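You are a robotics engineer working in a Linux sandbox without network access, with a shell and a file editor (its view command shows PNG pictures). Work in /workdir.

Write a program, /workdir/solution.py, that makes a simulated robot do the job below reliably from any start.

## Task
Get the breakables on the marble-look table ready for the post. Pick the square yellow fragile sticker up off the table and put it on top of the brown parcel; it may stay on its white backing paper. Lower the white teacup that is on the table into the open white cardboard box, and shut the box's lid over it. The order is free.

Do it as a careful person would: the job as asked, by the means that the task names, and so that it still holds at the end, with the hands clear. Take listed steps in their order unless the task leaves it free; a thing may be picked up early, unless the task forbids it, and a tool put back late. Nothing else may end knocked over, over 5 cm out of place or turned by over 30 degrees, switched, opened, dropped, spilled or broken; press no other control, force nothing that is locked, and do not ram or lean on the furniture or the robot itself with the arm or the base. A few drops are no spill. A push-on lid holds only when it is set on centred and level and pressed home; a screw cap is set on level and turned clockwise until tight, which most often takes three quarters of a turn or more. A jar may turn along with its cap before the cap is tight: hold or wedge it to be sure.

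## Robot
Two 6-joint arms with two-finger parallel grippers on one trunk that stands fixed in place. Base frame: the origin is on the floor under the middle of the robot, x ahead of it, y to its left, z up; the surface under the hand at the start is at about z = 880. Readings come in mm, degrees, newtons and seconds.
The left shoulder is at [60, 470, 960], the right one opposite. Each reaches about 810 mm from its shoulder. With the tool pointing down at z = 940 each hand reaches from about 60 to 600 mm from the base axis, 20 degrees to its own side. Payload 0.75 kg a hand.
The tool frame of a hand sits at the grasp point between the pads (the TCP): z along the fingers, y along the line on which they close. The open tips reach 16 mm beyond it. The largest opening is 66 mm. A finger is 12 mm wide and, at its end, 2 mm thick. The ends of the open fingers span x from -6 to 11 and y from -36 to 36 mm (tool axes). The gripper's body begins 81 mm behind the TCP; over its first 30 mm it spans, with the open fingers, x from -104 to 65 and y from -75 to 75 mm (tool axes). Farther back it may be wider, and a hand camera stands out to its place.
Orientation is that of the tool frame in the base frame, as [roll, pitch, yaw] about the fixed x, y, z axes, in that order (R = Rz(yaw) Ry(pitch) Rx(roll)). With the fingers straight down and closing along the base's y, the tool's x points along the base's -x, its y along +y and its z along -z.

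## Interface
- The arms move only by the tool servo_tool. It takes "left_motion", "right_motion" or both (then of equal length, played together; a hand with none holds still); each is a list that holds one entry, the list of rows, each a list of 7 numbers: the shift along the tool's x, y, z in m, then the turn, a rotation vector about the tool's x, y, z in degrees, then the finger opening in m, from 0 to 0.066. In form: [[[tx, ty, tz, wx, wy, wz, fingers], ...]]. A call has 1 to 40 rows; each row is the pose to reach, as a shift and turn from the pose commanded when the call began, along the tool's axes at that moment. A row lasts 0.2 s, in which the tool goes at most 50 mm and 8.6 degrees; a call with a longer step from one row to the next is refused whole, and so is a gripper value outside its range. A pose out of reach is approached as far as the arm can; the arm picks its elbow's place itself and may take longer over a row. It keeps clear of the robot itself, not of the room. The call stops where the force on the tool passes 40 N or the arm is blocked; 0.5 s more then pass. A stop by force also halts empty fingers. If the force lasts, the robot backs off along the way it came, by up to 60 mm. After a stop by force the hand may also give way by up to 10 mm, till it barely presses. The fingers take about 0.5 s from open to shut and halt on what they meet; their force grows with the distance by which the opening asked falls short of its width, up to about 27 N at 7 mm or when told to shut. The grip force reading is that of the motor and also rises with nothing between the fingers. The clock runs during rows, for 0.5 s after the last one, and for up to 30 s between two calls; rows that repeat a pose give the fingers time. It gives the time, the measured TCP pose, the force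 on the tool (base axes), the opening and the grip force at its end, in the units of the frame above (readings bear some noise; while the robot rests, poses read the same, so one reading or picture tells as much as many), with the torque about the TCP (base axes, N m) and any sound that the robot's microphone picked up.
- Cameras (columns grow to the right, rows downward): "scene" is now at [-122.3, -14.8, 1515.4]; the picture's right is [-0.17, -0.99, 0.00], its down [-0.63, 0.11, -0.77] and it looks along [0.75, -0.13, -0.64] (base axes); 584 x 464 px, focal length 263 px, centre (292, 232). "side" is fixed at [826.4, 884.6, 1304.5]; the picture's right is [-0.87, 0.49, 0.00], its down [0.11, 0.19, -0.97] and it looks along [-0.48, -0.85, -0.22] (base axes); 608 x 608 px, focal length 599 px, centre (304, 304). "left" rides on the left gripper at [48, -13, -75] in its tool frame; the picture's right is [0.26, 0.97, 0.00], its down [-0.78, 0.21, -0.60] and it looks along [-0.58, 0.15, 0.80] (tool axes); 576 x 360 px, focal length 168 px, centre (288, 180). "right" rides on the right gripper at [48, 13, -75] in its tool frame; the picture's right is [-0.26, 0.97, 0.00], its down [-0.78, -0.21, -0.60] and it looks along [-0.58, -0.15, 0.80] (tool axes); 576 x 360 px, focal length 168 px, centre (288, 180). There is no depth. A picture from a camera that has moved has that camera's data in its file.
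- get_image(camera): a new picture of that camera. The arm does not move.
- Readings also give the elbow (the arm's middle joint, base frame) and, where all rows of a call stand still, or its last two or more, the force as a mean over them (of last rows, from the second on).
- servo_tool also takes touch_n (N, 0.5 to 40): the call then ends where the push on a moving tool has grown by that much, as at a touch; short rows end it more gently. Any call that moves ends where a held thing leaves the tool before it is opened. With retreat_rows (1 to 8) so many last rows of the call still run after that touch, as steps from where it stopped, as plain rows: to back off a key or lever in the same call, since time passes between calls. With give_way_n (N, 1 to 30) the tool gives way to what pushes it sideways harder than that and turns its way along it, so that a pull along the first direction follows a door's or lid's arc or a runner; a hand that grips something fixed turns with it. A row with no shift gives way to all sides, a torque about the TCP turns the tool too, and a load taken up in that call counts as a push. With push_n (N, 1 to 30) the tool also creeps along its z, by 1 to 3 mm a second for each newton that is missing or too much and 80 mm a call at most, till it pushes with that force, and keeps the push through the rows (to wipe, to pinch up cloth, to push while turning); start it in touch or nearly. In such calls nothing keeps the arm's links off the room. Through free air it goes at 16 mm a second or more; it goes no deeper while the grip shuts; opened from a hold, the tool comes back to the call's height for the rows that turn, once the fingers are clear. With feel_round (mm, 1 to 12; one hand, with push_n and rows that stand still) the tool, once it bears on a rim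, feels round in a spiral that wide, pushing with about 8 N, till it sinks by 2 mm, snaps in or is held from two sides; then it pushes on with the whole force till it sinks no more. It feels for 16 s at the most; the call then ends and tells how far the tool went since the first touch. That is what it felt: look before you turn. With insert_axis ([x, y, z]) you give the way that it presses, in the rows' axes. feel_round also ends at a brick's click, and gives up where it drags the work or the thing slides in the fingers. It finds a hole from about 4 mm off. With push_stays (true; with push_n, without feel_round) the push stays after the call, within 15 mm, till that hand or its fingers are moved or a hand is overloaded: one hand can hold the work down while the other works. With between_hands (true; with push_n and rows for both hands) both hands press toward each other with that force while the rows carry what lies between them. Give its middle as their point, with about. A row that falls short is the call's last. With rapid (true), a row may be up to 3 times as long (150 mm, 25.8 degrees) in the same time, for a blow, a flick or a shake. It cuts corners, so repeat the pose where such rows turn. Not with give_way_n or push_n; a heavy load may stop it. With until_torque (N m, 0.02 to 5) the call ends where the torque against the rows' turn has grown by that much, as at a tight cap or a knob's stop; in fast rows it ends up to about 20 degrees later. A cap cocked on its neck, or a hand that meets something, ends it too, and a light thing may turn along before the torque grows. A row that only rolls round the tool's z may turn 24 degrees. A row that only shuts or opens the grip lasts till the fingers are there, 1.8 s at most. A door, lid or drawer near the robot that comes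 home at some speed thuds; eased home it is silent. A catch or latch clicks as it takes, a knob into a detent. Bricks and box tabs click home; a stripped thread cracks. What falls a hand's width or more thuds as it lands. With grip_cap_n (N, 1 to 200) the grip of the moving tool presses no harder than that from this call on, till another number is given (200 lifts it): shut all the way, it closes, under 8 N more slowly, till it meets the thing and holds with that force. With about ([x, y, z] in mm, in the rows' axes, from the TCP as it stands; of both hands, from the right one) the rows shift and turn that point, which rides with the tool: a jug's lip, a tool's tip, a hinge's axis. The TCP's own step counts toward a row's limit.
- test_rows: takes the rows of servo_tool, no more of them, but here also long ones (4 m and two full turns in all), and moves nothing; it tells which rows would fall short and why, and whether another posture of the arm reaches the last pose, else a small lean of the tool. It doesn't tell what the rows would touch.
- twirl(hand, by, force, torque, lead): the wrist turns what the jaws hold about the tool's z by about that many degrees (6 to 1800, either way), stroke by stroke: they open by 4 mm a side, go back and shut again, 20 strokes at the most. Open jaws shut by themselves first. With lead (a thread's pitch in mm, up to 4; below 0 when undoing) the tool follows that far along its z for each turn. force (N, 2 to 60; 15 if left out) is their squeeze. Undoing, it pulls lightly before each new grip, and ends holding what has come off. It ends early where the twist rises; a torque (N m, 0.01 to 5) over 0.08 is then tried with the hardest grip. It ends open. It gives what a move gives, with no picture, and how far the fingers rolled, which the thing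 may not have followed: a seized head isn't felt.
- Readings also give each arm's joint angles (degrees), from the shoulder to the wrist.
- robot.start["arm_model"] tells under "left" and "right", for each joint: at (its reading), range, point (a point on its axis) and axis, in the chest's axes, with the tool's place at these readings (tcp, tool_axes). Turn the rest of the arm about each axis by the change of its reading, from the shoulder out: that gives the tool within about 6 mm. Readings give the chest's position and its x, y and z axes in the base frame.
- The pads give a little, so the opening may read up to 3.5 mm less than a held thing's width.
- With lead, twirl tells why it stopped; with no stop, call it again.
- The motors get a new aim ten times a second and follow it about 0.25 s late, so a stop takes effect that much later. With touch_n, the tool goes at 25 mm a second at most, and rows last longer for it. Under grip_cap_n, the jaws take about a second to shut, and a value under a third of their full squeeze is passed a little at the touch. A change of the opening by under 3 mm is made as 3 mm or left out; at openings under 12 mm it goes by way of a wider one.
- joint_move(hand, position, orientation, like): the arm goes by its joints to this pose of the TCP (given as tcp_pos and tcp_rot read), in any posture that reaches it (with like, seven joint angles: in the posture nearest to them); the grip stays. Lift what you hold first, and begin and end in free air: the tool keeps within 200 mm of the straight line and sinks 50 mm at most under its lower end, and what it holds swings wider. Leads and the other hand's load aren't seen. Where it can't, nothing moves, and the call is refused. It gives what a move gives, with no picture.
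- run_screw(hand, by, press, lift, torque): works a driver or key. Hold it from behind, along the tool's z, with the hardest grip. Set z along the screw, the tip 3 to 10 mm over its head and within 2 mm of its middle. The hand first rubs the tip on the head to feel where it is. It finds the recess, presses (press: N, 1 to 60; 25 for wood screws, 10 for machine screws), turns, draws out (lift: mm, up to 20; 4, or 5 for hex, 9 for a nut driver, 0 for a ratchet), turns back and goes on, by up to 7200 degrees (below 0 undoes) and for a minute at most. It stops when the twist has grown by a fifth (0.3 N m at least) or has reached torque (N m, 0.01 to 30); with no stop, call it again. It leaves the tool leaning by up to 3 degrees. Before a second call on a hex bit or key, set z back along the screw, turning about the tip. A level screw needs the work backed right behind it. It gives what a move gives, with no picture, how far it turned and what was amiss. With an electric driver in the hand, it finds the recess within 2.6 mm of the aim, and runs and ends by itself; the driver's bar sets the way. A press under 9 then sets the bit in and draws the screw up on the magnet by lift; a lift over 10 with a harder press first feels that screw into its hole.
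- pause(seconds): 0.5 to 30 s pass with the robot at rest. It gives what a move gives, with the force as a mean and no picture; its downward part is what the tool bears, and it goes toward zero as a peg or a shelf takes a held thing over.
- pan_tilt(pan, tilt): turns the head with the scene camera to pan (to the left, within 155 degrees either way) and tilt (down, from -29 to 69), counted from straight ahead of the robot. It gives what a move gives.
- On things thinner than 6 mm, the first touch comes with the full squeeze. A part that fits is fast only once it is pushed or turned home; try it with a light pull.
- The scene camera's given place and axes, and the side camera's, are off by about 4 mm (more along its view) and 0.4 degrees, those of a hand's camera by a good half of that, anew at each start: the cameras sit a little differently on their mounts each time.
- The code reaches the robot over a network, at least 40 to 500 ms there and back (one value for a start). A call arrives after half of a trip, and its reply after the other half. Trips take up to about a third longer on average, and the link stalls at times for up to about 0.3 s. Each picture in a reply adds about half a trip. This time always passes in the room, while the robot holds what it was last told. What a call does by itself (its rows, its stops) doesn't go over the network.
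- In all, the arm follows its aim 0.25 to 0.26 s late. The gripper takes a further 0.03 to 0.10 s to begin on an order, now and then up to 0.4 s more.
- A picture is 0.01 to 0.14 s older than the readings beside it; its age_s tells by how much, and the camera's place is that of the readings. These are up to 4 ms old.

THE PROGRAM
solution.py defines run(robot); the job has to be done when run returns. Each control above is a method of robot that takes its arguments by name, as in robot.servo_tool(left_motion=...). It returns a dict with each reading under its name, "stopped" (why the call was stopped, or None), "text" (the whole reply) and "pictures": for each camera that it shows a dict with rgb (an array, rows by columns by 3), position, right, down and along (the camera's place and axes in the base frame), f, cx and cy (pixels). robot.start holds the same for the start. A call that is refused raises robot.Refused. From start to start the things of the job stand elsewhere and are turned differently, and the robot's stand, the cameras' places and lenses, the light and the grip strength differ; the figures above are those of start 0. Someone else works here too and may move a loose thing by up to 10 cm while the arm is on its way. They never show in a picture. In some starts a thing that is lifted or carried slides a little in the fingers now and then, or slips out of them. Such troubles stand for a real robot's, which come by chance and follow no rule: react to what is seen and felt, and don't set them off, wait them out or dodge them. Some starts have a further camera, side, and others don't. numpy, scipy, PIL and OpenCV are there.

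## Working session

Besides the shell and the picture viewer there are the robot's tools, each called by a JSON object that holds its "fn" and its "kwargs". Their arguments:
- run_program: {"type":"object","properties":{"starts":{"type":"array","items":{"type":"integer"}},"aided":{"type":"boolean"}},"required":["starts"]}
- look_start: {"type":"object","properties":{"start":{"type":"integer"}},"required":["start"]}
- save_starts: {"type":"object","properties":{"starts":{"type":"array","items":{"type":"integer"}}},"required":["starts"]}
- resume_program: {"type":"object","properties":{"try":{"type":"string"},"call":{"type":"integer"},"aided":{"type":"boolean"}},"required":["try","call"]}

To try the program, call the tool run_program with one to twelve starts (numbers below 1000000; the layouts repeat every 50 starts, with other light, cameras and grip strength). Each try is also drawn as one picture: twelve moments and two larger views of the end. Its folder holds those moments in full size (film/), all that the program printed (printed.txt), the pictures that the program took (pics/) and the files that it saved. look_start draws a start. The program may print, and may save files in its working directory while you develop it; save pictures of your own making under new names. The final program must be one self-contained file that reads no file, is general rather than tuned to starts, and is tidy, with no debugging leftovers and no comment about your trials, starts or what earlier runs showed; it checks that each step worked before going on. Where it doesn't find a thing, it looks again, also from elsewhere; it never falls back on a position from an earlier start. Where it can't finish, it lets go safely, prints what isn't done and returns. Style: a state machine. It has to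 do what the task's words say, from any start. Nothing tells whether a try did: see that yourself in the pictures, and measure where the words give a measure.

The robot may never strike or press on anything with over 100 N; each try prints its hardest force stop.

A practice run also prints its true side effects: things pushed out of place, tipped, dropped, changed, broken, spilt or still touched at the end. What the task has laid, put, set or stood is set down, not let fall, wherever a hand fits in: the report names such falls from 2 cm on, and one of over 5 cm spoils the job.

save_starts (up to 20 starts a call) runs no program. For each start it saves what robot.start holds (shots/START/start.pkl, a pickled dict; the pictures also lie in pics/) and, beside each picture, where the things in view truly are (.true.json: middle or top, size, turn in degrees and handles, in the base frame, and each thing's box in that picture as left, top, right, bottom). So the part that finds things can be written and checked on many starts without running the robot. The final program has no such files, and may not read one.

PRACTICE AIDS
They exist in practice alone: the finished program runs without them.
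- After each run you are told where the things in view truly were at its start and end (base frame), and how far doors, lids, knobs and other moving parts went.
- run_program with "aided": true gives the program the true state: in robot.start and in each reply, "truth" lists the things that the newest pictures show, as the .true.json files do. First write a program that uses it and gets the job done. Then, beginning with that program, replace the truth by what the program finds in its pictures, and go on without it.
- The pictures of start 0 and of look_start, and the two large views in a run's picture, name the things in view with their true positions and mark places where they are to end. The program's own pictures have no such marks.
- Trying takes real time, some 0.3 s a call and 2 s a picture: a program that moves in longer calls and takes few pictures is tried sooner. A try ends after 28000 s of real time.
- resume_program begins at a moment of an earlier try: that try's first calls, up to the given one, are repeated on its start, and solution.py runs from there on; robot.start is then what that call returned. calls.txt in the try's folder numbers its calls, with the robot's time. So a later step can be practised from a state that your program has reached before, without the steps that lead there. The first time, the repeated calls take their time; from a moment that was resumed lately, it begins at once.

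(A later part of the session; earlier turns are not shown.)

View /workdir/runs/022_start24/film.png

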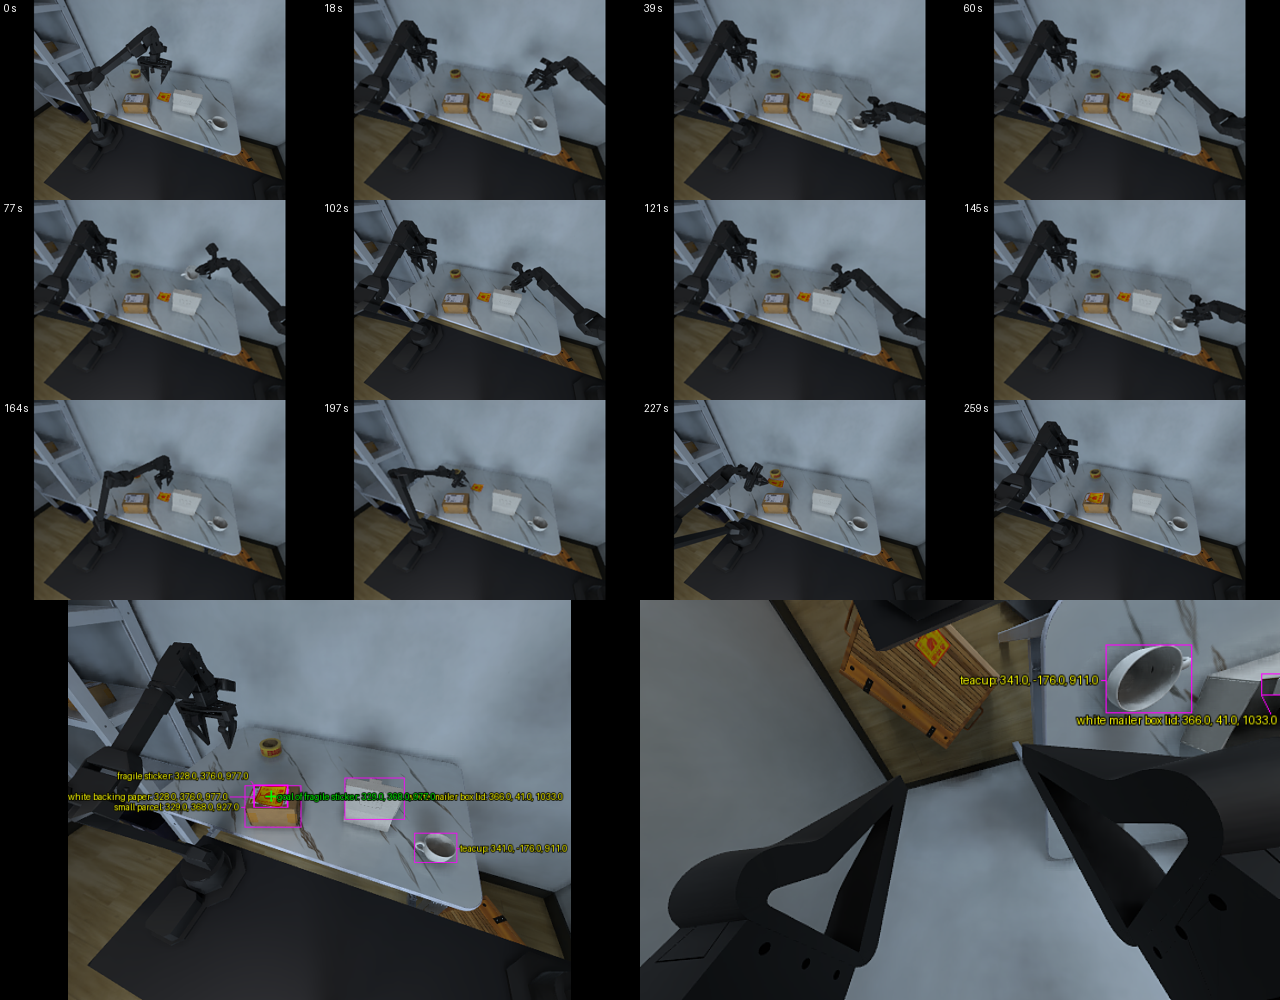

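```bash
cd /workdir; wc -l src/*.py; cat src/head.py src/geom.py src/things.py src/arm.py
```

```text
  272 src/arm.py
   60 src/dev.py
   67 src/geom.py
   32 src/head.py
  383 src/job.py
    7 src/only_sticker.py
  297 src/plan.py
  212 src/things.py
  110 src/vision.py
  262 src/world.py
 1702 total
"""Lower the teacup into the mailer box, shut its lid, and put the fragile sticker on the parcel.

Lengths are in mm and angles in degrees, in the robot's base frame. The place of a thing on the
table is [x, y, yaw]. Things are found by fitting edge models to pictures: roughly with the head
camera, then closely with the camera of the hand that is about to touch them.
"""
import itertools
from collections import Counter

import cv2
import numpy as np
from scipy.linalg import block_diag
from scipy.ndimage import gaussian_filter, map_coordinates, maximum_filter
from scipy.spatial.transform import Rotation

TABLE = 880.0
WORK_AREA = np.array([(170.0, -680.0), (850.0, 680.0)])
UP = np.array([0.0, 0.0, 1.0])

PARCEL = np.array([118.0, 170.0, 94.0])
CUP_RADIUS, CUP_HEIGHT = 43.0, 62.0
BOX = np.array([160.0, 130.0, 75.0])
WALL = 2.5
HINGE = np.array([0.0, 65.0, 76.0])
LID_LENGTH, LID_FLAP, LID_TAB, LID_OPEN = 134.5, 27.0, 40.0, 105.0
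TAPE_RADIUS, TAPE_HEIGHT = 54.0, 48.0


class Setback(Exception):
    """A step did not turn out as planned; the state machine looks again and retries."""


# ---------------------------------------------------------------- geometry

def turn(axis, degrees):
    """Rotation about the x, y or z axis; an array of angles gives an array of rotations."""
    angle = np.radians(np.asarray(degrees, float))
    i = "xyz".index(axis)
    j, k = (i + 1) % 3, (i + 2) % 3
    m = np.zeros(angle.shape + (3, 3))
    m[..., i, i] = 1
    m[..., j, j] = m[..., k, k] = np.cos(angle)
    m[..., k, j] = np.sin(angle)
    m[..., j, k] = -np.sin(angle)
    return m


def from_vector(degrees):
    return Rotation.from_rotvec(degrees, degrees=True).as_matrix()


def to_vector(rotation):
    return Rotation.from_matrix(rotation).as_rotvec(degrees=True)


def apply(rotation, vector):
    return (rotation @ np.asarray(vector, float)[..., None])[..., 0]


def unit(vector):
    return vector / np.linalg.norm(vector, axis=-1, keepdims=True)


def wrap(degrees, period=360):
    return (np.asarray(degrees) + period / 2) % period - period / 2


def heading(degrees):
    return turn("z", degrees)[..., 0]


def bearing(vector):
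    return np.degrees(np.arctan2(vector[..., 1], vector[..., 0]))


def on_table(place, points=(0, 0, 0)):
    """Points given in a thing's own frame, in the base frame."""
    return np.asarray(points, float) @ turn("z", place[2]).T + [place[0], place[1], TABLE]


def in_frame(place, points):
    """Points of the base frame, in a thing's own frame."""
    return (points - on_table(place)) @ turn("z", place[2])


def on_lid(angle, points):
    """Points of the lid (along the hinge, from the hinge, out of its top) in the box's frame."""
    return (np.asarray(points, float) * [1, -1, 1]) @ turn("x", -angle).T + HINGE


def leaning(azimuth, tilt, roll):
    """Tool axes whose fingers point down, lean by tilt toward azimuth and are rolled about z."""
    return turn("z", azimuth) @ turn("y", 180 - np.asarray(tilt, float)) @ turn("z", roll)


def combinations(*choices):
    return [values.ravel() for values in np.meshgrid(*choices, indexing="ij")]


# ---------------------------------------------------------------- things

class Block:
    def __init__(self, centre, size, axes=np.eye(3)):
        self.centre, self.size, self.axes = np.asarray(centre, float), np.asarray(size, float), axes

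    def placed(self, place):
        return Block(on_table(place, self.centre), self.size, turn("z", place[2]) @ self.axes)

    def distance(self, points):
        gap = np.abs((points - self.centre) @ self.axes) - self.size / 2
        return np.linalg.norm(np.maximum(gap, 0), axis=-1) + np.minimum(gap.max(-1), 0)

    def hides(self, eye, points):
        start, ray = (points - self.centre) @ self.axes, (eye - points) @ self.axes + 1e-9
        one, other = (-self.size / 2 - start) / ray, (self.size / 2 - start) / ray
        enter = np.maximum(np.minimum(one, other).max(-1), 3 / np.linalg.norm(ray, axis=-1))
        return enter < np.minimum(np.maximum(one, other).min(-1), 1)


class Drum:
    def __init__(self, centre, radius, height):
        self.centre, self.radius, self.height = np.asarray(centre, float), radius, height

    def placed(self, place):
        return Drum(on_table(place, self.centre), self.radius, self.height)

    def distance(self, points):
        side = np.linalg.norm((points - self.centre)[..., :2], axis=-1) - self.radius
        above = np.abs(points[..., 2] - self.centre[2]) - self.height / 2
        return np.hypot(np.maximum(side, 0), np.maximum(above, 0)) + np.minimum(np.maximum(side, above), 0)

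    def hides(self, eye, points):
        way = points + np.linspace(4, 200, 40)[:, None, None] * unit(eye - points)
        return (self.distance(way) < -2).any(0)


def polyline(corners, spacing=10):
    """Edgels along a chain of corners. An edgel is a point and a second one a little along the edge."""
    edgels = []
    for start, end in zip(np.asarray(corners, float), corners[1:]):
        count = max(int(np.linalg.norm(end - start) / spacing), 1)
        points = start + (end - start) * (np.arange(count)[:, None] + 0.5) / count
        edgels.append(np.stack([points, points + unit(end - start)], 1))
    return np.concatenate(edgels)


def rectangle(half_x, half_y, z):
    return np.array([(x * half_x, y * half_y, z) for x, y in [(1, 1), (-1, 1), (-1, -1), (1, -1), (1, 1)]], float)


def cuboid(size, top_inset=0.0):
    x, y, z = size / [2, 2, 1]
    uprights = [polyline([corner, corner + UP * z]) for corner in rectangle(x, y, 0)[:4]]
    return np.concatenate([polyline(rectangle(x - top_inset, y - top_inset, z)), polyline(rectangle(x, y, 0))] + uprights)


def circle(radius, z, angles=np.arange(0, 360, 9)):
    return (np.asarray(radius)[..., None, None] * heading(np.stack([angles, angles + 1], -1))
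            + np.asarray(z)[..., None, None] * UP)


def round_outline(profile, eye):
    """The outline of a body of revolution with the given (radius, z) profile, seen from the eye."""
    radius, z = polyline(profile, 4)[:, 0].T
    slope = np.gradient(radius, z)
    cosine = (radius + slope * (eye[2] - z)) / (np.hypot(eye[0], eye[1]) + 1e-6)
    seen = cosine < 1
    return np.concatenate([circle(radius[seen], z[seen], bearing(eye) + side * np.degrees(np.arccos(cosine[seen])))
                           for side in (1, -1)])


class Thing:
    """A thing's model in its own frame: solids, edges, and spots whose colour is known."""

    period = 360
    weight = 30
    channel = "all"
    warmth = (-0.15, 0.17)

    def __init__(self):
        self.place, self.lift, self.lost = None, 0.0, True
        self.looseness = np.array([1, 1, 0.5 if self.period > 1 else 1e-3])

    def solids(self):
        return []

    def awkward(self, eye):
        """From 0 to 1, how much of what matters the thing itself hides from the eye."""
        return 0

    def obstacles(self):
        return [] if self.place is None else [solid.placed(self.place) for solid in self.solids()]

    def unhidden(self, edgels, eye):
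        for solid in self.solids():
            edgels = edgels[~solid.hides(eye, edgels[:, 0])]
        return edgels


class Sticker(Thing):
    """The sheet curls: the two corners on its x axis stand clear of what it lies on."""

    name, period, channel, warmth, yaw_step = "sticker", 180, "warm", (0.5, 1.0), 10
    spots = np.array([(x, y, 4) for x in (-24, 0, 24) for y in (-24, 0, 24)], float)

    @staticmethod
    def height(x, y):
        return 0.5 + 13.5 * (x / 69) ** 2 + 3.5 * (y / 69) ** 2

    def edges(self, eye):
        edgels = polyline(rectangle(49, 49, 0) @ turn("z", 45).T, 7)
        edgels[..., 2] = self.height(edgels[..., 0], edgels[..., 1])
        return edgels


class Parcel(Thing):
    name, period, warmth, yaw_step = "parcel", 180, (0.17, 0.55), 6
    spots = polyline(rectangle(50, 77, 94), 45)[:, 0]

    def solids(self):
        return [Block(PARCEL * UP / 2, PARCEL)]

    def edges(self, eye):
        return self.unhidden(cuboid(PARCEL), eye)


class Tape(Thing):
    name, period, warmth, yaw_step = "tape", 1, (0.42, 1.0), 1
    spots = circle(46, TAPE_HEIGHT, np.arange(0, 360, 40))[:, 0]

    def solids(self):
        return [Drum(UP * TAPE_HEIGHT / 2, TAPE_RADIUS, TAPE_HEIGHT)]

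    def edges(self, eye):
        rings = [circle(TAPE_RADIUS, TAPE_HEIGHT), circle(38, TAPE_HEIGHT), circle(TAPE_RADIUS, 0)]
        return self.unhidden(np.concatenate(rings), eye)


class Cup(Thing):
    """The handle points along x. It is left out of the edges, and sought once the cup is found."""

    name, period, yaw_step, weight = "cup", 1, 1, 5
    spots = circle(36, CUP_HEIGHT, np.arange(0, 360, 60))[:, 0]
    profile = np.array([(24, 4), (30.5, 13), (39, 26), (41.2, 40), (42.4, 60)], float)
    handle = np.array([(47 + (20 - inset) * c + 2.5 * s, side * y, 38 + (19 - inset) * s)
                       for c, s, _ in heading(np.arange(0, 360, 15)) for inset, y in ((0, 3.1), (2.2, 5.3)) for side in (1, -1)])

    def solids(self):
        return [Drum((0, 0, 46), CUP_RADIUS, 32), Drum((0, 0, 15), 32, 30), Block((55, 0, 38), (30, 12, 40))]

    def edges(self, eye):
        rims = [circle(CUP_RADIUS + 0.3, CUP_HEIGHT - 1), circle(CUP_RADIUS - 2, CUP_HEIGHT - 0.5)]
        return np.concatenate(rims + [round_outline(self.profile, eye)])

    def handle_edges(self, eye):
        """The handle's outline, where it stands out against the table."""
        flat = (self.handle[:, :2] - eye[:2]) / (eye[2] - self.handle[:, 2:])
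        hull = cv2.convexHull(1000 * flat.astype(np.float32), returnPoints=False)[:, 0]
        edgels = polyline(self.handle[np.r_[hull, hull[0]]], 2)
        return edgels[~Drum((0, 0, 50), CUP_RADIUS + 3, 26).hides(eye, edgels[:, 0] + 50 * unit(edgels[:, 0] - eye))]


class Box(Thing):
    """The hinge runs along x on the +y side; `lid` is the angle by which the lid stands open."""

    name, yaw_step = "box", 6
    spots = polyline(rectangle(65, 50, 70), 50)[:, 0]

    def __init__(self):
        super().__init__()
        self.lid, self.touched = LID_OPEN, False

    def inside(self, spot):
        """The place on the table of a spot [x, y, yaw] in the box's frame."""
        return np.r_[on_table(self.place, spot * [1, 1, 0])[:2], self.place[2] + spot[2]]

    def walls(self):
        x, y, z = BOX
        return ([Block((side * (x - WALL) / 2, 0, z / 2), (WALL, y, z)) for side in (1, -1)]
                + [Block((0, side * (y - WALL) / 2, z / 2), (x, WALL, z)) for side in (1, -1)])

    def lid_parts(self, angle):
        parts = [((0, LID_LENGTH / 2, 1.25), (BOX[0], LID_LENGTH, WALL)),
                 ((0, LID_LENGTH - 1, -LID_FLAP / 2), (BOX[0], WALL, LID_FLAP)),
                 ((0, LID_LENGTH - 1, -LID_TAB / 2), (34, WALL, LID_TAB))]
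        parts += [((side * 82, 70, -9), (WALL, 110, 20)) for side in (1, -1)]
        return [Block(on_lid(angle, centre), size, turn("x", -angle)) for centre, size in parts]

    def solids(self):
        return self.walls() + self.lid_parts(self.lid)

    def awkward(self, eye):
        if self.lid < 45:
            return np.clip(4 * unit(eye - BOX * UP)[2] - 3, 0, 1)
        rim = polyline(rectangle(70, 55, BOX[2]))[:, 0]
        return np.any([part.hides(eye, rim) for part in self.lid_parts(self.lid)], axis=0).mean()

    def lid_edges(self, angle):
        far = LID_LENGTH
        chains = [[(81.5, 0, 2), (81.5, far, 2), (-81.5, far, 2), (-81.5, 0, 2)],
                  [(80, far, 0), (80, far, -LID_FLAP), (17, far, -LID_FLAP)],
                  [(-80, far, 0), (-80, far, -LID_FLAP), (-17, far, -LID_FLAP)],
                  [(17, far, -LID_TAB), (-17, far, -LID_TAB)],
                  [(82.5, 15, -19.5), (82.5, 125, -19.5)], [(-82.5, 15, -19.5), (-82.5, 125, -19.5)]]
        fold = [[(81.5, 0, 2), (-81.5, 0, 2)]] if angle < 45 else []
        return np.concatenate([polyline(on_lid(angle, chain)) for chain in chains + fold])

    def edges(self, eye):
        return self.unhidden(np.concatenate([cuboid(BOX, WALL / 2), self.lid_edges(self.lid)]), eye)


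# ---------------------------------------------------------------- arms

# Spheres (x, y, z, radius) that cover the hand, in the tool's frame. A finger's y counts from its pad.
FINGER_SPHERES = np.array([(x, r - 1, z, r) for z, r, xs in [
    (14, 3, (0, 5.5)), (5, 4.5, (-2, 7)), (-9, 7, (-4, 2.5, 9)), (-27, 11.5, (-7, 2.5, 12)),
    (-47, 15, (-11, 2.5, 16)), (-68, 15, (-9, 14))] for x in xs], float)
BODY_SPHERES = np.array(
    [(x, y, -91, 16) for x in (-11, 16) for y in np.linspace(-63, 63, 9)]
    + [(-84, 0, -109, 31), (-50, 0, -118, 24)]
    + [(0, 0, z, 28) for z in (-118, -140, -162, -184)], float)
FOREARM_SPHERES = np.array(
    [(0, y, z, 22) for y in (-24, 0, 24) for z in (0, -28, -56, -84)]
    + [(0, 0, z, 22) for z in np.linspace(-112, -280, 7)], float)
FINGER_OUTLINE = np.array([(17.2, 23.5, -30.7), (7.8, 0.6, 17.9), (-2.3, 0.4, 17.3), (-25.6, 6.8, -47.5)])
TIP = np.array([2.5, 0.0, 16.0])


class Arm:
    """One arm. Its joints are [yaw, shoulder, elbow, forearm roll, wrist bend, hand roll].

    Plans are made in true joint angles. These differ from the motors' readings by `offset`,
    which the hand's camera measures, and the readings trail the command by a friction lag.
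    """

    LOW = np.array([-120.0, -85.0, 0.0, -165.0, 12.0, -168.0])
    HIGH = np.array([120.0, 78.0, 160.0, 165.0, 121.0, 168.0])
    SPAN = 594.0

    def __init__(self, robot, side):
        self.robot, self.side = robot, side
        model = robot.start["arm_model"][side]
        joints = np.array(model["point"], float)
        self.shoulder = joints[1] + robot.start["chest position"]
        self.upper = np.linalg.norm(joints[3] - joints[1])
        self.fore = np.linalg.norm(joints[5] - joints[3])
        self.hand = np.linalg.norm(model["tcp"] - joints[5])
        self.offset = np.zeros(6)
        self.lag_rising = np.array([0.3, 0.1, 0.5, -0.1, 0.0, 0.2])
        self.lag_falling = np.array([0.0, -1.6, 0.0, -0.3, -0.4, -0.1])
        self.read(robot.start)
        self.aim = self.reading.copy()
        self.opening = min(self.width, 66.0)
        self.load = np.zeros((0, 4))
        position, axes = self.pose()
        eye, eye_axes = camera_pose(robot.start["pictures"][side])
        self.stated_eye, self.eye_axes = (eye - position) @ axes, axes.T @ eye_axes
        self.eye = self.stated_eye

    def read(self, reply):
        position = np.array(reply[self.side + "_tcp_pos"], float)
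        axes = Rotation.from_euler("xyz", reply[self.side + "_tcp_rot"], degrees=True).as_matrix()
        self.reading = self.solve(position, axes)[0]
        self.force = np.array(reply[self.side + "_force"], float)
        self.width = reply[self.side + "_width"]
        self.text = reply["text"]

    def reading_at(self, eye, eye_axes):
        """The joint readings that go with the stated pose of the hand's camera."""
        axes = eye_axes @ self.eye_axes.T
        return self.solve(eye - axes @ self.stated_eye, axes)[0]

    @property
    def joints(self):
        return self.reading + self.offset

    def links(self, q):
        """Wrist position, forearm axes and tool axes."""
        yaw = turn("z", q[..., 0])
        forearm = yaw @ turn("y", q[..., 1] + q[..., 2]) @ turn("z", q[..., 3])
        wrist = self.shoulder + self.upper * (yaw @ turn("y", q[..., 1]))[..., 2] + self.fore * forearm[..., 2]
        return wrist, forearm, forearm @ turn("y", q[..., 4]) @ turn("z", q[..., 5])

    def pose(self, q=None):
        wrist, _, axes = self.links(self.joints if q is None else np.asarray(q))
        return wrist + self.hand * axes[..., 2], axes

    def solve(self, position, axes):
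        """Joints for a pose, and the room left to the nearest limit (mm of reach or degrees)."""
        v = position - self.hand * axes[..., 2] - self.shoulder
        span = np.linalg.norm(v, axis=-1)
        elbow = np.arccos(np.clip((span ** 2 - self.upper ** 2 - self.fore ** 2) / (2 * self.upper * self.fore), -1, 1))
        lift = np.arctan2(np.hypot(v[..., 0], v[..., 1]), v[..., 2])
        lift = lift - np.arctan2(self.fore * np.sin(elbow), self.upper + self.fore * np.cos(elbow))
        yaw, lift, elbow = bearing(v), np.degrees(lift), np.degrees(elbow)
        m = np.swapaxes(turn("z", yaw) @ turn("y", lift + elbow), -1, -2) @ axes
        q = np.stack([yaw, lift, elbow, bearing(m[..., :, 2]), np.degrees(np.arccos(np.clip(m[..., 2, 2], -1, 1))),
                      bearing(m[..., 2, :] * [-1, 1, 1])], -1)
        room = np.minimum(q - self.LOW, self.HIGH - q)[..., [0, 1, 3, 4, 5]].min(-1)
        return q, np.minimum(room, np.minimum(self.upper + self.fore - 4 - span, self.HIGH[2] - elbow))

    def leaned(self, position, axes, pivot):
        """The pose tipped about the pivot toward the shoulder just enough to be in reach."""
        a, b = pivot - self.shoulder, position - self.hand * axes[..., 2] - pivot
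        across = unit(np.cross(a, UP))
        along, sideways = (a * b).sum(-1), (a * np.cross(across, b)).sum(-1)
        allowed = (self.SPAN ** 2 - (a * a).sum(-1) - (b * b).sum(-1)) / 2
        angle = np.arctan2(sideways, along) + np.arccos(np.clip(allowed / np.hypot(along, sideways), -1, 1))
        tip = from_vector(across * np.degrees(np.where(along > allowed, angle, 0))[..., None])
        return pivot + apply(tip, position - pivot), tip @ axes

    def spheres(self, q, opening, loaded=True):
        """Centres and radii of the spheres that cover the +y finger, the -y finger, the hand and the forearm."""
        finger = FINGER_SPHERES + [0, opening / 2, 0, 0]
        local = np.vstack([finger, finger * [1, -1, 1, 1], BODY_SPHERES, [[*self.eye, 17]]] + [self.load] * loaded)
        wrist, forearm, axes = self.links(q)
        hand = (local[:, :3] + UP * self.hand) @ np.swapaxes(axes, -1, -2)
        arm = FOREARM_SPHERES[:, :3] @ np.swapaxes(forearm, -1, -2)
        return wrist[..., None, :] + np.concatenate([hand, arm], -2), np.r_[local[:, 3], FOREARM_SPHERES[:, 3]]

    def clearance(self, q, opening, obstacles, floor=TABLE, loaded=True):
        """Least gap to the obstacles and to the floor, which the fingers alone may touch."""
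        centres, radii = self.spheres(q, opening, loaded)
        gap = (centres[..., 2] - radii - floor)[..., radii > 15].min(-1)
        for obstacle in obstacles:
            gap = np.minimum(gap, (obstacle.distance(centres) - radii).min(-1))
        return gap

    def between(self, start, end, step=22.0):
        """Joint angles from start to end, at most step mm and 6 degrees of the tool apart."""
        dense = np.linspace(start, end, 13)
        position, axes = self.pose(dense)
        shift = np.linalg.norm(np.diff(position, axis=0), axis=1).max()
        angle = np.linalg.norm(to_vector(np.swapaxes(axes[:-1], 1, 2) @ axes[1:]), axis=1).max()
        count = int(np.ceil(12 * max(shift / step, angle / 5, 1e-3)))
        return np.linspace(start, end, count + 1)[1:]

    def line(self, position, axes=None, step=8.0, about=(0, 0, 0)):
        """Joint angles along which the tool's point `about` goes straight to its place in the given pose."""
        here, facing = self.pose()
        axes = facing if axes is None else axes
        spin = to_vector(facing.T @ axes)
        start, end = here + facing @ about, position + axes @ about
        count = int(np.ceil(max(np.linalg.norm(end - start) / step, np.linalg.norm(spin) / 4, 1e-3)))
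        share = np.arange(1, count + 1)[:, None] / count
        facings = facing @ from_vector(share * spin)
        path, room = self.solve(start + share * (end - start) - facings @ np.asarray(about, float), facings)
        if room.min() < -6:
            raise Setback("the %s hand cannot reach that far" % self.side)
        return path

    def follow(self, path, opening=None, hold=0, free=True, **options):
        """Run through the joint angles, leading the joints by their friction. True if stopped."""
        readings = np.vstack([self.reading, np.asarray(path) - self.offset])
        lag, aims = self.aim - self.reading, []
        turned_at, rising = self.reading.copy(), np.zeros(6)
        for reading in readings[1:]:
            moved = reading - turned_at
            going = np.abs(moved) > 0.06
            rising = np.where(going, np.sign(moved), rising)
            turned_at = np.where(going, reading, turned_at)
            lag = np.where(rising > 0, self.lag_rising, np.where(rising < 0, self.lag_falling, lag))
            aims.append(reading + lag)
        openings = np.linspace(self.opening, self.opening if opening is None else opening, len(aims) + 1)[1:]
        before = self.reading
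        stopped = self.command(aims + aims[-1:] * hold, list(openings) + [openings[-1]] * hold, **options)
        if free and not stopped:
            sliding = (self.reading - before) * rising > 0.15
            error = self.aim - self.reading - np.where(rising > 0, self.lag_rising, self.lag_falling)
            change = np.clip(np.where(sliding, error, 0), -1.5, 1.5)
            self.lag_rising += change * np.where(rising > 0, 1, 0.7)
            self.lag_falling += change * np.where(rising < 0, 1, 0.7)
        return stopped

    def command(self, aims, openings, **options):
        """Send joint aims as rows, split where a step is too long for one row. True if stopped."""
        steps, last = [], self.aim
        for aim, opening in zip(aims, openings):
            (p0, p1), (r0, r1) = self.pose([last, aim])
            parts = int(max(np.linalg.norm(p1 - p0) / 42, np.linalg.norm(to_vector(r0.T @ r1)) / 7.5)) + 1
            steps += [(q, opening) for q in np.linspace(last, aim, parts + 1)[1:]]
            last = aim
        for first in range(0, len(steps), 40):
            chunk = steps[first:first + 40]
            origin, frame = self.pose(self.aim)
            positions, axes = self.pose([q for q, _ in chunk])
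            rows = np.column_stack([(positions - origin) @ frame / 1000, to_vector(frame.T @ axes),
                                    np.clip([w / 1000 for _, w in chunk], 0, 0.066)])
            reply = self.robot.servo_tool(**{self.side + "_motion": [rows.tolist()]}, **options)
            self.read(reply)
            if reply["stopped"]:
                self.aim, self.opening = self.aim_after_stop(chunk)
                if "commanded pose is now the measured" in reply["text"]:
                    self.aim = self.reading.copy()
                return True
            self.aim, self.opening = chunk[-1]
        return False

    def aim_after_stop(self, chunk):
        """After a stop the command lies on the rows' way, as far along as the tool got."""
        way = np.vstack([np.linspace(a, b, 20) for a, b in
                         zip([self.aim] + [q for q, _ in chunk], [q for q, _ in chunk])])
        nearest = np.linalg.norm(self.pose(way)[0] - self.pose(self.reading)[0], axis=1).argmin()
        return way[nearest], chunk[nearest // 20][1]

    def grip(self, opening, hold=3, **options):
        self.command([self.aim] * (hold + 1), [opening] * (hold + 1), **options)

    def move(self, position, axes=None, opening=None, step=8.0, tolerance=2.0, **options):
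        """Go straight to a pose in free air and correct until the tool is there."""
        axes = self.pose()[1] if axes is None else axes
        for _ in range(4):
            if self.follow(self.line(position, axes, step), opening, **options):
                raise Setback("the %s hand met something on its way" % self.side)
            if np.linalg.norm(self.pose()[0] - position) < tolerance:
                break

    def sink(self, pose_at, goal, slack=13.0, stride=12.0):
        """Lower the tool along pose_at(height) to the goal's height, or till it is held up. Returns its height.

        Friction swamps the force reading, so a touch is told by how far the tool trails its aim.
        """
        asked = self.pose()[0][2] - pose_at(0)[0][2]
        trailing = 0.0
        while asked + trailing > goal + 1 and trailing < slack:
            step = np.clip((asked + trailing - goal) / 2, 3, stride)
            stopped = self.follow([self.solve(*pose_at(asked - share * step))[0] for share in (0.33, 0.67, 1)], free=False)
            asked -= step
            trailing = self.pose()[0][2] - pose_at(asked)[0][2]
            if stopped:
                break
        return asked + trailing

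    def relax(self):
        """Stop pressing: aim where the joints' friction alone holds the arm."""
        self.command([self.reading + 0.7 * self.lag_rising + 0.3 * self.lag_falling], [self.opening])

    def shifted(self, q, shift):
        """Joint angles that hold the hand elsewhere, and lean it where the reach demands that."""
        position, axes = self.pose(q)
        return np.clip(self.solve(*self.leaned(position + shift, axes, position + shift))[0], self.LOW, self.HIGH)

    def withdraw(self, obstacles):
        """Back out upward or along the fingers, whichever stays clearer of the things."""
        position, axes = self.pose()
        height = np.clip(TABLE + 170 - position[2], 30, 100)
        ways = [self.between(self.joints, self.shifted(self.joints, height * way), 8) for way in (UP, -axes[:, 2])]
        self.follow(max(ways, key=lambda way: np.minimum(self.clearance(way, self.opening, obstacles), 20).mean()))

    def route(self, goal, opening, obstacles):
        """A clear way to the goal's joint angles: straight, over the things, or first out from under one."""
        def gaps(path):
            return np.minimum(self.clearance(path, opening, obstacles), self.pose(path)[0][:, 2] - TABLE - 25)

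        def way_out(q, aside, height):
            return [q] + [self.shifted(q, shift) for shift in (aside, aside + height * UP) if np.any(shift)]

        ends = np.array([self.joints, goal])
        least = min(*gaps(ends), 25) - 3
        asides = 50 * heading(np.arange(0, 360, 60)) + 25 * UP
        best = -np.inf, -np.inf, None
        for first, last in [(0, 0)] + [(aside, 0) for aside in asides] + [(0, aside) for aside in asides]:
            for up, down in sorted(itertools.product((0, 40, 80, 130, 190, 260), repeat=2), key=sum):
                corners = way_out(ends[0], first, up) + way_out(goal, last, down)[::-1]
                path = np.vstack([self.between(a, b) for a, b in zip(corners, corners[1:])])
                gap = gaps(path)
                from_ends = np.linalg.norm(self.pose(path)[0][:, None] - self.pose(ends)[0], axis=2).min(1)
                spare = (gap - np.minimum(50, least + 0.3 * from_ends)).min()
                if spare >= 0:
                    return path
                if spare > best[0] + 2:
                    best = spare, gap.min(), path
            if best[1] >= min(least, 15):
                break
        if best[1] < min(least, 3):
            raise Setback("no clear way for the %s arm" % self.side)
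        return best[2]

    def travel(self, goal, obstacles, opening=None):
        if self.follow(self.route(goal, max(opening or 0, self.opening), obstacles), opening):
            raise Setback("the %s arm met something on its way" % self.side)
```

```bash
cd /workdir; cat src/job.py src/dev.py build.sh
```

```text
# ---------------------------------------------------------------- the job

class Job:
    """The state machine: each state is a method that returns the next state."""

    CUP, LID, STICKER = "the cup in the box", "the lid shut", "the sticker on the parcel"
    MOST_SETBACKS, MOST_STATES = 6, 45

    def __init__(self, robot):
        self.robot = robot
        self.arms = [Arm(robot, "right"), Arm(robot, "left")]
        self.world = World(robot, self.arms)
        self.arm, self.hold, self.slide = self.arms[0], None, None
        self.chore, self.done = self.CUP, set()
        self.setbacks, self.states = Counter(), Counter()

    def run(self):
        state = self.survey
        while state and sum(self.setbacks.values()) < 4 * self.MOST_SETBACKS:
            print("state:", state.__name__)
            try:
                self.states[self.chore] += 1
                if self.states[self.chore] % self.MOST_STATES == 0:
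                    raise Setback("no progress")
                state = state()
            except (Setback, self.robot.Refused) as trouble:
                print("setback:", trouble)
                self.setbacks[self.chore] += 1
                state = self.recover
        missing = [chore for chore in (self.CUP, self.LID, self.STICKER) if chore not in self.done]
        print("not done: " + ", ".join(missing) if missing else "all done")

    # Steps that several states share.

    def worth_trying(self, chore):
        return chore not in self.done and self.setbacks[chore] < self.MOST_SETBACKS and self.states[chore] < self.MOST_STATES

    def by_preference(self):
        return sorted(self.arms, key=lambda arm: arm is not self.arm)

    def park(self, arm):
        goal = arm.solve(arm.shoulder + [220, 0, 240], leaning(0, 0, 0))[0]
        if abs(goal - arm.joints).max() > 8:
            arm.travel(goal, self.world.obstacles(), 66)

    def use(self, arm):
        """Work on with this arm. True if that is a change."""
        changed = arm is not self.arm
        if changed:
            self.park(self.arm)
            self.arm = arm
        return changed

    def go(self, pose, opening=None):
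        self.arm.travel(self.arm.solve(*pose)[0], self.world.obstacles(), opening)

    def require(self, *things):
        """Look round with the head, then from above with each hand, until these things have a place."""
        world = self.world
        for pan, tilt in ((30, 45), (-30, 45), (0, 55), (0, 40)):
            if any(thing.lost for thing in things):
                self.robot.pan_tilt(pan=pan, tilt=tilt)
                world.survey()
        for arm, azimuth in itertools.product(self.arms, (15, 50)):
            if any(thing.lost for thing in things):
                self.use(arm)
                inward = -np.sign(arm.shoulder[1]) * azimuth
                self.go((arm.shoulder + 400 * heading(inward) + 270 * UP, leaning(inward, 40, 180)), 66)
                world.survey(arm)
        for thing in things:
            if thing.lost:
                raise Setback("the %s is nowhere to be seen" % thing.name)

    def looks(self, thing, distance, count=3):
        """Sightings of the thing by the hand's camera, each from another place."""
        tried = []
        for _ in range(count):
            tried.append(plan_look(self.arm, self.world, thing, distance, tried))
            self.arm.travel(tried[-1], self.world.obstacles(), None if self.world.held else 66)
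            sighting = self.world.inspect(self.arm, thing, gauging=True)
            if sighting:
                yield sighting
        thing.lost = True
        raise Setback("the %s is not seen well enough" % thing.name)

    def stayed(self, thing):
        """Look once more from where the hand is. False if the thing is no longer seen where it was."""
        expected = thing.place
        seen = self.world.inspect(self.arm, thing)
        if not seen or self.world.held:
            seen = thing in self.world.survey() or seen
        return seen and apart(thing, expected, thing.place) < 35

    def take_up(self, thing, spheres, widest):
        self.arm.grip(0)
        if not 0.6 < self.arm.width < widest:
            raise Setback("the fingers missed the %s" % thing.name)
        self.world.held, self.arm.load = thing, spheres

    def let_go(self, place, lift=0.0):
        thing, self.world.held, self.arm.load = self.world.held, None, np.zeros((0, 4))
        thing.lift = lift
        self.world.put(thing, place)

    # Choosing what to do, and recovering.

    def survey(self):
        for arm in self.by_preference():
            self.park(arm)
        self.world.survey()
        return self.choose

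    def choose(self):
        for self.chore, state in ((self.CUP, self.find_box), (self.LID, self.check_lid), (self.STICKER, self.find_parcel)):
            if self.worth_trying(self.chore) and (self.chore != self.LID or self.CUP in self.done):
                return state
        self.park(self.arm)
        return None

    def recover(self):
        """Get clear of whatever the hand is at, then try again with what it holds, or else look afresh."""
        arm, world = self.arm, self.world
        arm.relax()
        if world.held and arm.width < 0.6:
            print("the %s has slipped out of the fingers" % world.held.name)
            thing = world.held
            self.let_go(np.r_[arm.pose()[0][:2], thing.place[2]])
            thing.lost = True
        if not world.held:
            arm.grip(max(arm.opening, CUP_RELEASE))
        arm.withdraw(world.obstacles())
        if not world.held:
            world.forget_offset(arm)
            return self.survey
        if not self.worth_trying(self.chore):
            return self.put_back
        return self.lower_cup if world.held is world.cup else self.lay_sticker

    def put_back(self):
        """Set the held thing down where it was taken."""
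        thing = self.world.held
        if thing is self.world.cup:
            self.go(self.hold.pose(self.arm, thing.place, CUP_HOVER))
            self.set_cup_down(thing.place, 0)
        else:
            place, pinch, _ = plan_laying(self.arm, self.world, self.hold, thing.place, 0)
            self.go(pinch.pose(place, Pinch.CARRY, Pinch.LEAD))
            self.lay_down(pinch, place, 0)
        return self.survey

    # The cup.

    def find_box(self):
        self.require(self.world.box, self.world.cup)
        self.use(self.arms[0])
        next(self.looks(self.world.box, 230))
        return self.check_cup if self.world.boxed(self.world.cup.place) else self.find_handle

    def find_handle(self):
        yaws, votes = np.arange(0, 360, 2), 0
        for sighting in self.looks(self.world.cup, 190, 5):
            votes += self.world.handle_votes(sighting, yaws)
            yaw = yaws[votes.argmax()]
            if votes.max() > votes[abs(wrap(yaws - yaw)) > 20].max() + 0.22:
                self.world.cup.place[2] = yaw
                return self.take_cup

    def take_cup(self):
        arm, cup = self.arm, self.world.cup
        self.hold = grip = plan_cup_grip(arm, self.world)
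        self.go(grip.pose(arm, cup.place, CUP_HOVER), CUP_OPENING)
        for height in (38, 32):
            if not self.stayed(cup):
                return self.find_handle
            arm.move(*grip.pose(arm, cup.place, height), tolerance=5)
        if arm.sink(lambda height: grip.pose(arm, cup.place, height), 0) > 7:
            raise Setback("the fingers did not get over the cup's wall")
        self.take_up(cup, grip.load(), 8)
        arm.move(*grip.pose(arm, cup.place, 30), tolerance=10, step=5)
        spy(True)
        return self.lower_cup

    def lower_cup(self):
        arm, box = self.arm, self.world.box
        (spot,), (merit,) = plan_setting_down(arm, self.world, self.hold.pick(None))
        if not np.isfinite(merit):
            return self.put_back
        self.go(self.hold.pose(arm, box.inside(spot), CUP_CARRY + 25))
        if self.setbacks[self.chore] > self.relooked or not self.stayed(box):
            self.relooked = self.setbacks[self.chore]
            next(self.looks(box, 250))
            return self.lower_cup
        arm.move(*self.hold.pose(arm, box.inside(spot), CUP_CARRY - 10), tolerance=4)
        spy(True)
        self.set_cup_down(box.inside(spot), WALL)
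        return self.check_cup

    relooked = 0

    def set_cup_down(self, place, floor):
        arm = self.arm
        height = arm.sink(lambda height: self.hold.pose(arm, place, floor + height), 3)
        print("set down at", height)
        spy(True)
        if height > 18:
            raise Setback("the cup met something on its way down")
        arm.relax()
        arm.grip(CUP_RELEASE)
        spy(True)
        self.let_go(place)
        arm.follow([arm.solve(*self.hold.pose(arm, place, height))[0] for height in np.arange(10, CUP_CARRY, 8)])

    def check_cup(self):
        for sighting in self.looks(self.world.box, 230):
            cup = self.world.sight(sighting.view, self.world.cup)
            if cup:
                self.world.absorb(cup)
                if not self.world.boxed(cup.place):
                    raise Setback("the cup is not in the box")
                self.done.add(self.CUP)
                self.chore = self.LID
                return self.push_lid

    # The lid.

    def push_lid(self):
        box = self.world.box
        arm, stroke, end = plan_stroke(self.by_preference(), self.world)
        print("stroke", arm.side, stroke.side, stroke.spot, stroke.axes[:, 2], box.lid, end)
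        if self.use(arm):
            return self.check_lid
        start = box.lid
        self.go(stroke.clear_of(start, Stroke.BACK_OFF), stroke.opening)
        if not self.stayed(box):
            return self.check_lid
        box.touched = True
        arm.move(*stroke.clear_of(start, 25), tolerance=4)
        arm.move(*stroke.clear_of(start), tolerance=6)
        spy(True)
        angles = np.arange(start, max(end, 10) - 1, -3.0)
        if len(angles) and arm.follow([arm.solve(*stroke.pose(angle))[0] for angle in angles], free=False):
            raise Setback("the lid does not give way")
        box.lid = end
        spy(True)
        if end == 0:
            shut, axes = stroke.pose(0)
            print("pressed at", arm.sink(lambda height: (shut + height * UP, axes), -6, stride=6))
        for back in (0, Stroke.BACK_OFF):
            arm.move(*stroke.clear_of(end, back), tolerance=10)
        spy(True)
        return self.check_lid

    def check_lid(self):
        self.require(self.world.box)
        next(self.looks(self.world.box, 230))
        print("lid gauged", self.world.box.lid)
        if self.world.box.lid > 4:
            return self.push_lid
        self.done.add(self.LID)
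        return self.survey

    # The sticker.

    def find_parcel(self):
        world = self.world
        self.require(world.parcel, world.sticker)
        if world.sticker.lift:
            return self.check_sticker
        arm, _, slide = plan_pinch(self.arms[::-1], world)
        self.use(slide.arm if slide else arm)
        next(self.looks(world.parcel, 230))
        return self.find_sticker

    def find_sticker(self):
        next(self.looks(self.world.sticker, 170))
        arm, self.hold, self.slide = plan_pinch(self.by_preference(), self.world)
        print("pinch", arm.side, self.hold.members, self.slide and (self.slide.arm.side, self.slide.goal - self.slide.start, self.slide.axes[:, 2]))
        if self.use(self.slide.arm if self.slide else arm):
            return self.find_sticker
        return self.slide_sticker if self.slide else self.take_sticker

    def slide_sticker(self):
        arm, sticker, slide = self.arm, self.world.sticker, self.slide
        again = self.check_sticker if sticker.lift else self.find_sticker
        self.go(slide.pose(0, Pinch.HOVER), 0)
        if not self.stayed(sticker):
            return again
        slide.start = sticker.place
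        arm.move(*slide.pose(0, 15), tolerance=4)
        touch = arm.sink(lambda height: slide.pose(0, height), -15, slack=7, stride=6)
        print("touch", touch)
        spy(True)
        shares = np.linspace(0, 1, int(apart(sticker, slide.start, slide.goal) / 6) + 2)
        if touch > 12 or arm.follow([arm.solve(*slide.pose(share, touch - 6))[0] for share in shares], free=False):
            raise Setback("the sticker does not slide")
        spy(True)
        self.world.put(sticker, slide.goal, 15)
        arm.move(arm.pose()[0] + 40 * UP, tolerance=10)
        return again

    def take_sticker(self):
        arm, sticker, pinch = self.arm, self.world.sticker, self.hold

        def before_corner(height):
            return pinch.pose(sticker.place, height, Pinch.RUN_UP, Pinch.OPENING)

        self.go(before_corner(Pinch.HOVER), Pinch.OPENING)
        for height in (25, 14):
            if not self.stayed(sticker):
                return self.find_sticker
            arm.move(*before_corner(height), tolerance=4)
        touch = arm.sink(before_corner, -15, slack=7, stride=6)
        print("touch", touch)
        if touch > 12:
            raise Setback("the finger did not get down to the table")
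        arm.move(*before_corner(touch + 1.5), tolerance=3)
        spy()
        arm.move(*pinch.pose(sticker.place, touch + 1.5, 0, Pinch.OPENING), step=4, tolerance=3)
        spy()
        closing = [pinch.pose(sticker.place, touch + 2, 0, opening) for opening in np.linspace(Pinch.OPENING, 0, 6)[1:]]
        arm.follow([arm.solve(*pose)[0] for pose in closing], 0)
        self.take_up(sticker, pinch.load(), 5)
        spy()
        if arm.follow(arm.between(arm.joints, arm.shifted(arm.joints, 130 * UP), 12)):
            raise Setback("the sticker did not come up")
        spy()
        return self.lay_sticker

    def lay_sticker(self):
        arm, parcel = self.arm, self.world.parcel
        place, pinch, merit = plan_laying(arm, self.world, self.hold, parcel.place, PARCEL[2])
        print("laying", place, pinch.members, merit)
        if not np.isfinite(merit):
            return self.put_back
        spin = place - parcel.place
        self.go(pinch.pose(place, PARCEL[2] + Pinch.CARRY, Pinch.LEAD))
        if not self.stayed(parcel):
            next(self.looks(parcel, 280))
            return self.lay_sticker
        spy(True)
        self.lay_down(pinch, parcel.place + spin, PARCEL[2])
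        return self.check_sticker

    def lay_down(self, pinch, place, top):
        """Unroll the sheet from its far end, pin it with the upper finger and peel the lower one off its glue."""
        arm = self.arm

        def trace(steps, opening=None, **options):
            poses = [pinch.pose(place, top + height, *rest) for height, *rest in steps]
            if arm.follow([arm.solve(*pose)[0] for pose in poses], opening, **options) and self.world.held:
                raise Setback("the sticker did not get down")

        trace([(height, Pinch.LEAD * min(height / 100, 1) ** 2) for height in np.arange(Pinch.CARRY, 10, -8)])
        spy()
        touch = arm.sink(lambda height: pinch.pose(place, top + height), -15, slack=7, stride=6)
        print("touch", touch)
        if touch > 15:
            raise Setback("the sticker did not get down")
        self.let_go(place, top)
        trace([(touch + 3, 0, opening) for opening in (0, 8, 16, 25)], 25)
        spy()
        trace([(touch + 4, *step) for step in np.linspace((0, 25, pinch.tilt), (12, 25, -5), 14)])
        spy()
        touch = arm.sink(lambda height: pinch.pose(place, top + height, 12, 25, -5), -15, slack=7, stride=4)
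        print("touch", touch)
        trace([(touch - 5, opening - 13, opening, -5) for opening in np.linspace(25, 66, 9)[1:]], 66, hold=2, free=False)
        spy()
        trace([(height, 53, 66, -5) for height in range(5, 50, 8)])
        spy()

    def check_sticker(self):
        world = self.world
        next(self.looks(world.sticker, 170))
        if (abs(in_frame(world.parcel.place, on_table(world.sticker.place))[:2]) > PARCEL[:2] / 2 - 35).any():
            self.slide = Slide(self.by_preference(), world, np.r_[world.parcel.place[:2], world.sticker.place[2]])
            if np.isfinite(self.slide.merit):
                return self.check_sticker if self.use(self.slide.arm) else self.slide_sticker
        self.done.add(self.STICKER)
        return self.choose


def run(robot):
    Job(robot).run()

# ---- dev helpers
import builtins, pickle, time
np.set_printoptions(precision=1, suppress=True, linewidth=200)
_log=[]; _D={}
def print(*a):
    if not _log: _log.append(open('log.txt','w'))
    builtins.print(*a,file=_log[0],flush=True)
    if str(a[0]).startswith(('setback','not done','all done')): builtins.print(*a)
_cmd=Arm.command
def _command(self,aims,openings,**o):
    s=_cmd(self,aims,openings,**o); L=self.text.split('\n')
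    print(f"  [{self.side[0]} {L[0]}] n={len(aims)} p={self.pose()[0]} c={self.pose(self.aim+self.offset)[0]-self.pose()[0]} q={self.joints.round()} F={self.force} w={self.width}",o or '',[l[:150] for l in L if not l.startswith(('t:','left_','right_','chest','head','left joints','right joints'))] or '')
    return s
Arm.command=_command
def simple(T):
    T={t['name']:t for t in T}; o={}
    if 'fragile sticker' in T:
        st=T['fragile sticker']; c=np.array(st['own_corners']); v=c[1]-c[3]
        o['sticker']=np.array([*st['centre'][:2],np.degrees(np.arctan2(v[1],v[0]))])
    if 'small parcel' in T: p=T['small parcel']; o['parcel']=np.array([*p['centre'][:2],p['yaw']])
    if 'teacup' in T:
        c=T['teacup']; a=np.radians(c['yaw']); o['cup']=np.array([c['centre'][0]-13*np.cos(a),c['centre'][1]-13*np.sin(a),c['yaw']])
    if 'white mailer box lid' in T:
        l=T['white mailer box lid']; ax=l['axis']; yaw=np.degrees(np.arctan2(-ax[1],-ax[0]))
        a=np.radians(yaw); o['box']=np.array([l['pivot'][0]+65*np.sin(a),l['pivot'][1]-65*np.cos(a),yaw])
    if 'roll of warning tape' in T: o['tape']=np.array([*T['roll of warning tape']['centre'][:2],0])
    return o
def brief(d):
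    T={t['name']:t for t in d.get('truth',[])}; o=[]
    for n in ('fragile sticker','small parcel') if _D['job'].chore==Job.STICKER else ('teacup','mailer box'):
        if n in T: o.append(' '.join(f"{k[0]}={T[n][k]}".replace('.0','').replace(', ',',') for k in('centre','own_corners','yaw','tilt') if k in T[n])+' |')
    if 'white mailer box lid' in T: o.append(f"lid {T['white mailer box lid']['now']}")
    if o: print('   TRUTH',*o)
def spy(light=False):
    r=_D['robot']
    if 'truth' not in r.start: return
    if light or _D.get('spy'): brief(r.get_image(camera='side' if 'side' in r.start['pictures'] else 'scene'))
_ji=Job.__init__
def _jinit(self,robot):
    _D['robot']=robot; _D['job']=self; g=robot.get_image
    def gi(**k):
        d=g(**k); _D['truth']=simple(d.get('truth',[])); _D['last']=d; return d
    try: robot.get_image=gi
    except Exception as e: print('no wrap',e)
    _ji(self,robot); print('eyes',[a.eye-a.stated_eye for a in self.arms])
Job.__init__=_jinit
_si=World.sight
def _sight(self,view,thing,*a,**k):
    t0=time.process_time(); s=_si(self,view,thing,*a,**k); T=_D.get('truth',{}).get(thing.name)
    if s is None: print('   sight',view.holder.side if view.holder else 'scene',thing.name,'NONE',T)
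    else: print('   sight',view.holder.side if view.holder else 'scene',thing.name+'*'*s.moved,s.place,'score %.2f share %.2f'%(s.score,s.share),'err',None if T is None else np.r_[(s.place-T)[:2],wrap(s.place[2]-T[2],thing.period)],'chg',s.change,'%.1fs'%(time.process_time()-t0))
    return s
World.sight=_sight
_gl=World.gauge_lid
def _glid(self,view):
    World.sight=_si
    try: _gl(self,view)
    finally: World.sight=_sight
World.gauge_lid=_glid
#!/bin/bash
cd /workdir; python3 - "$@" <<'P'
import sys
parts=[open(f'src/{f}.py').read().rstrip('\n') for f in 'head geom things arm vision world plan job'.split()]
s='\n\n\n'.join(parts)+'\n'
for extra in sys.argv[1:]: s+=open('src/dev.py' if extra=='dev' else extra).read()
open('solution.py','w').write(s)
P
python3 -m py_compile solution.py
```

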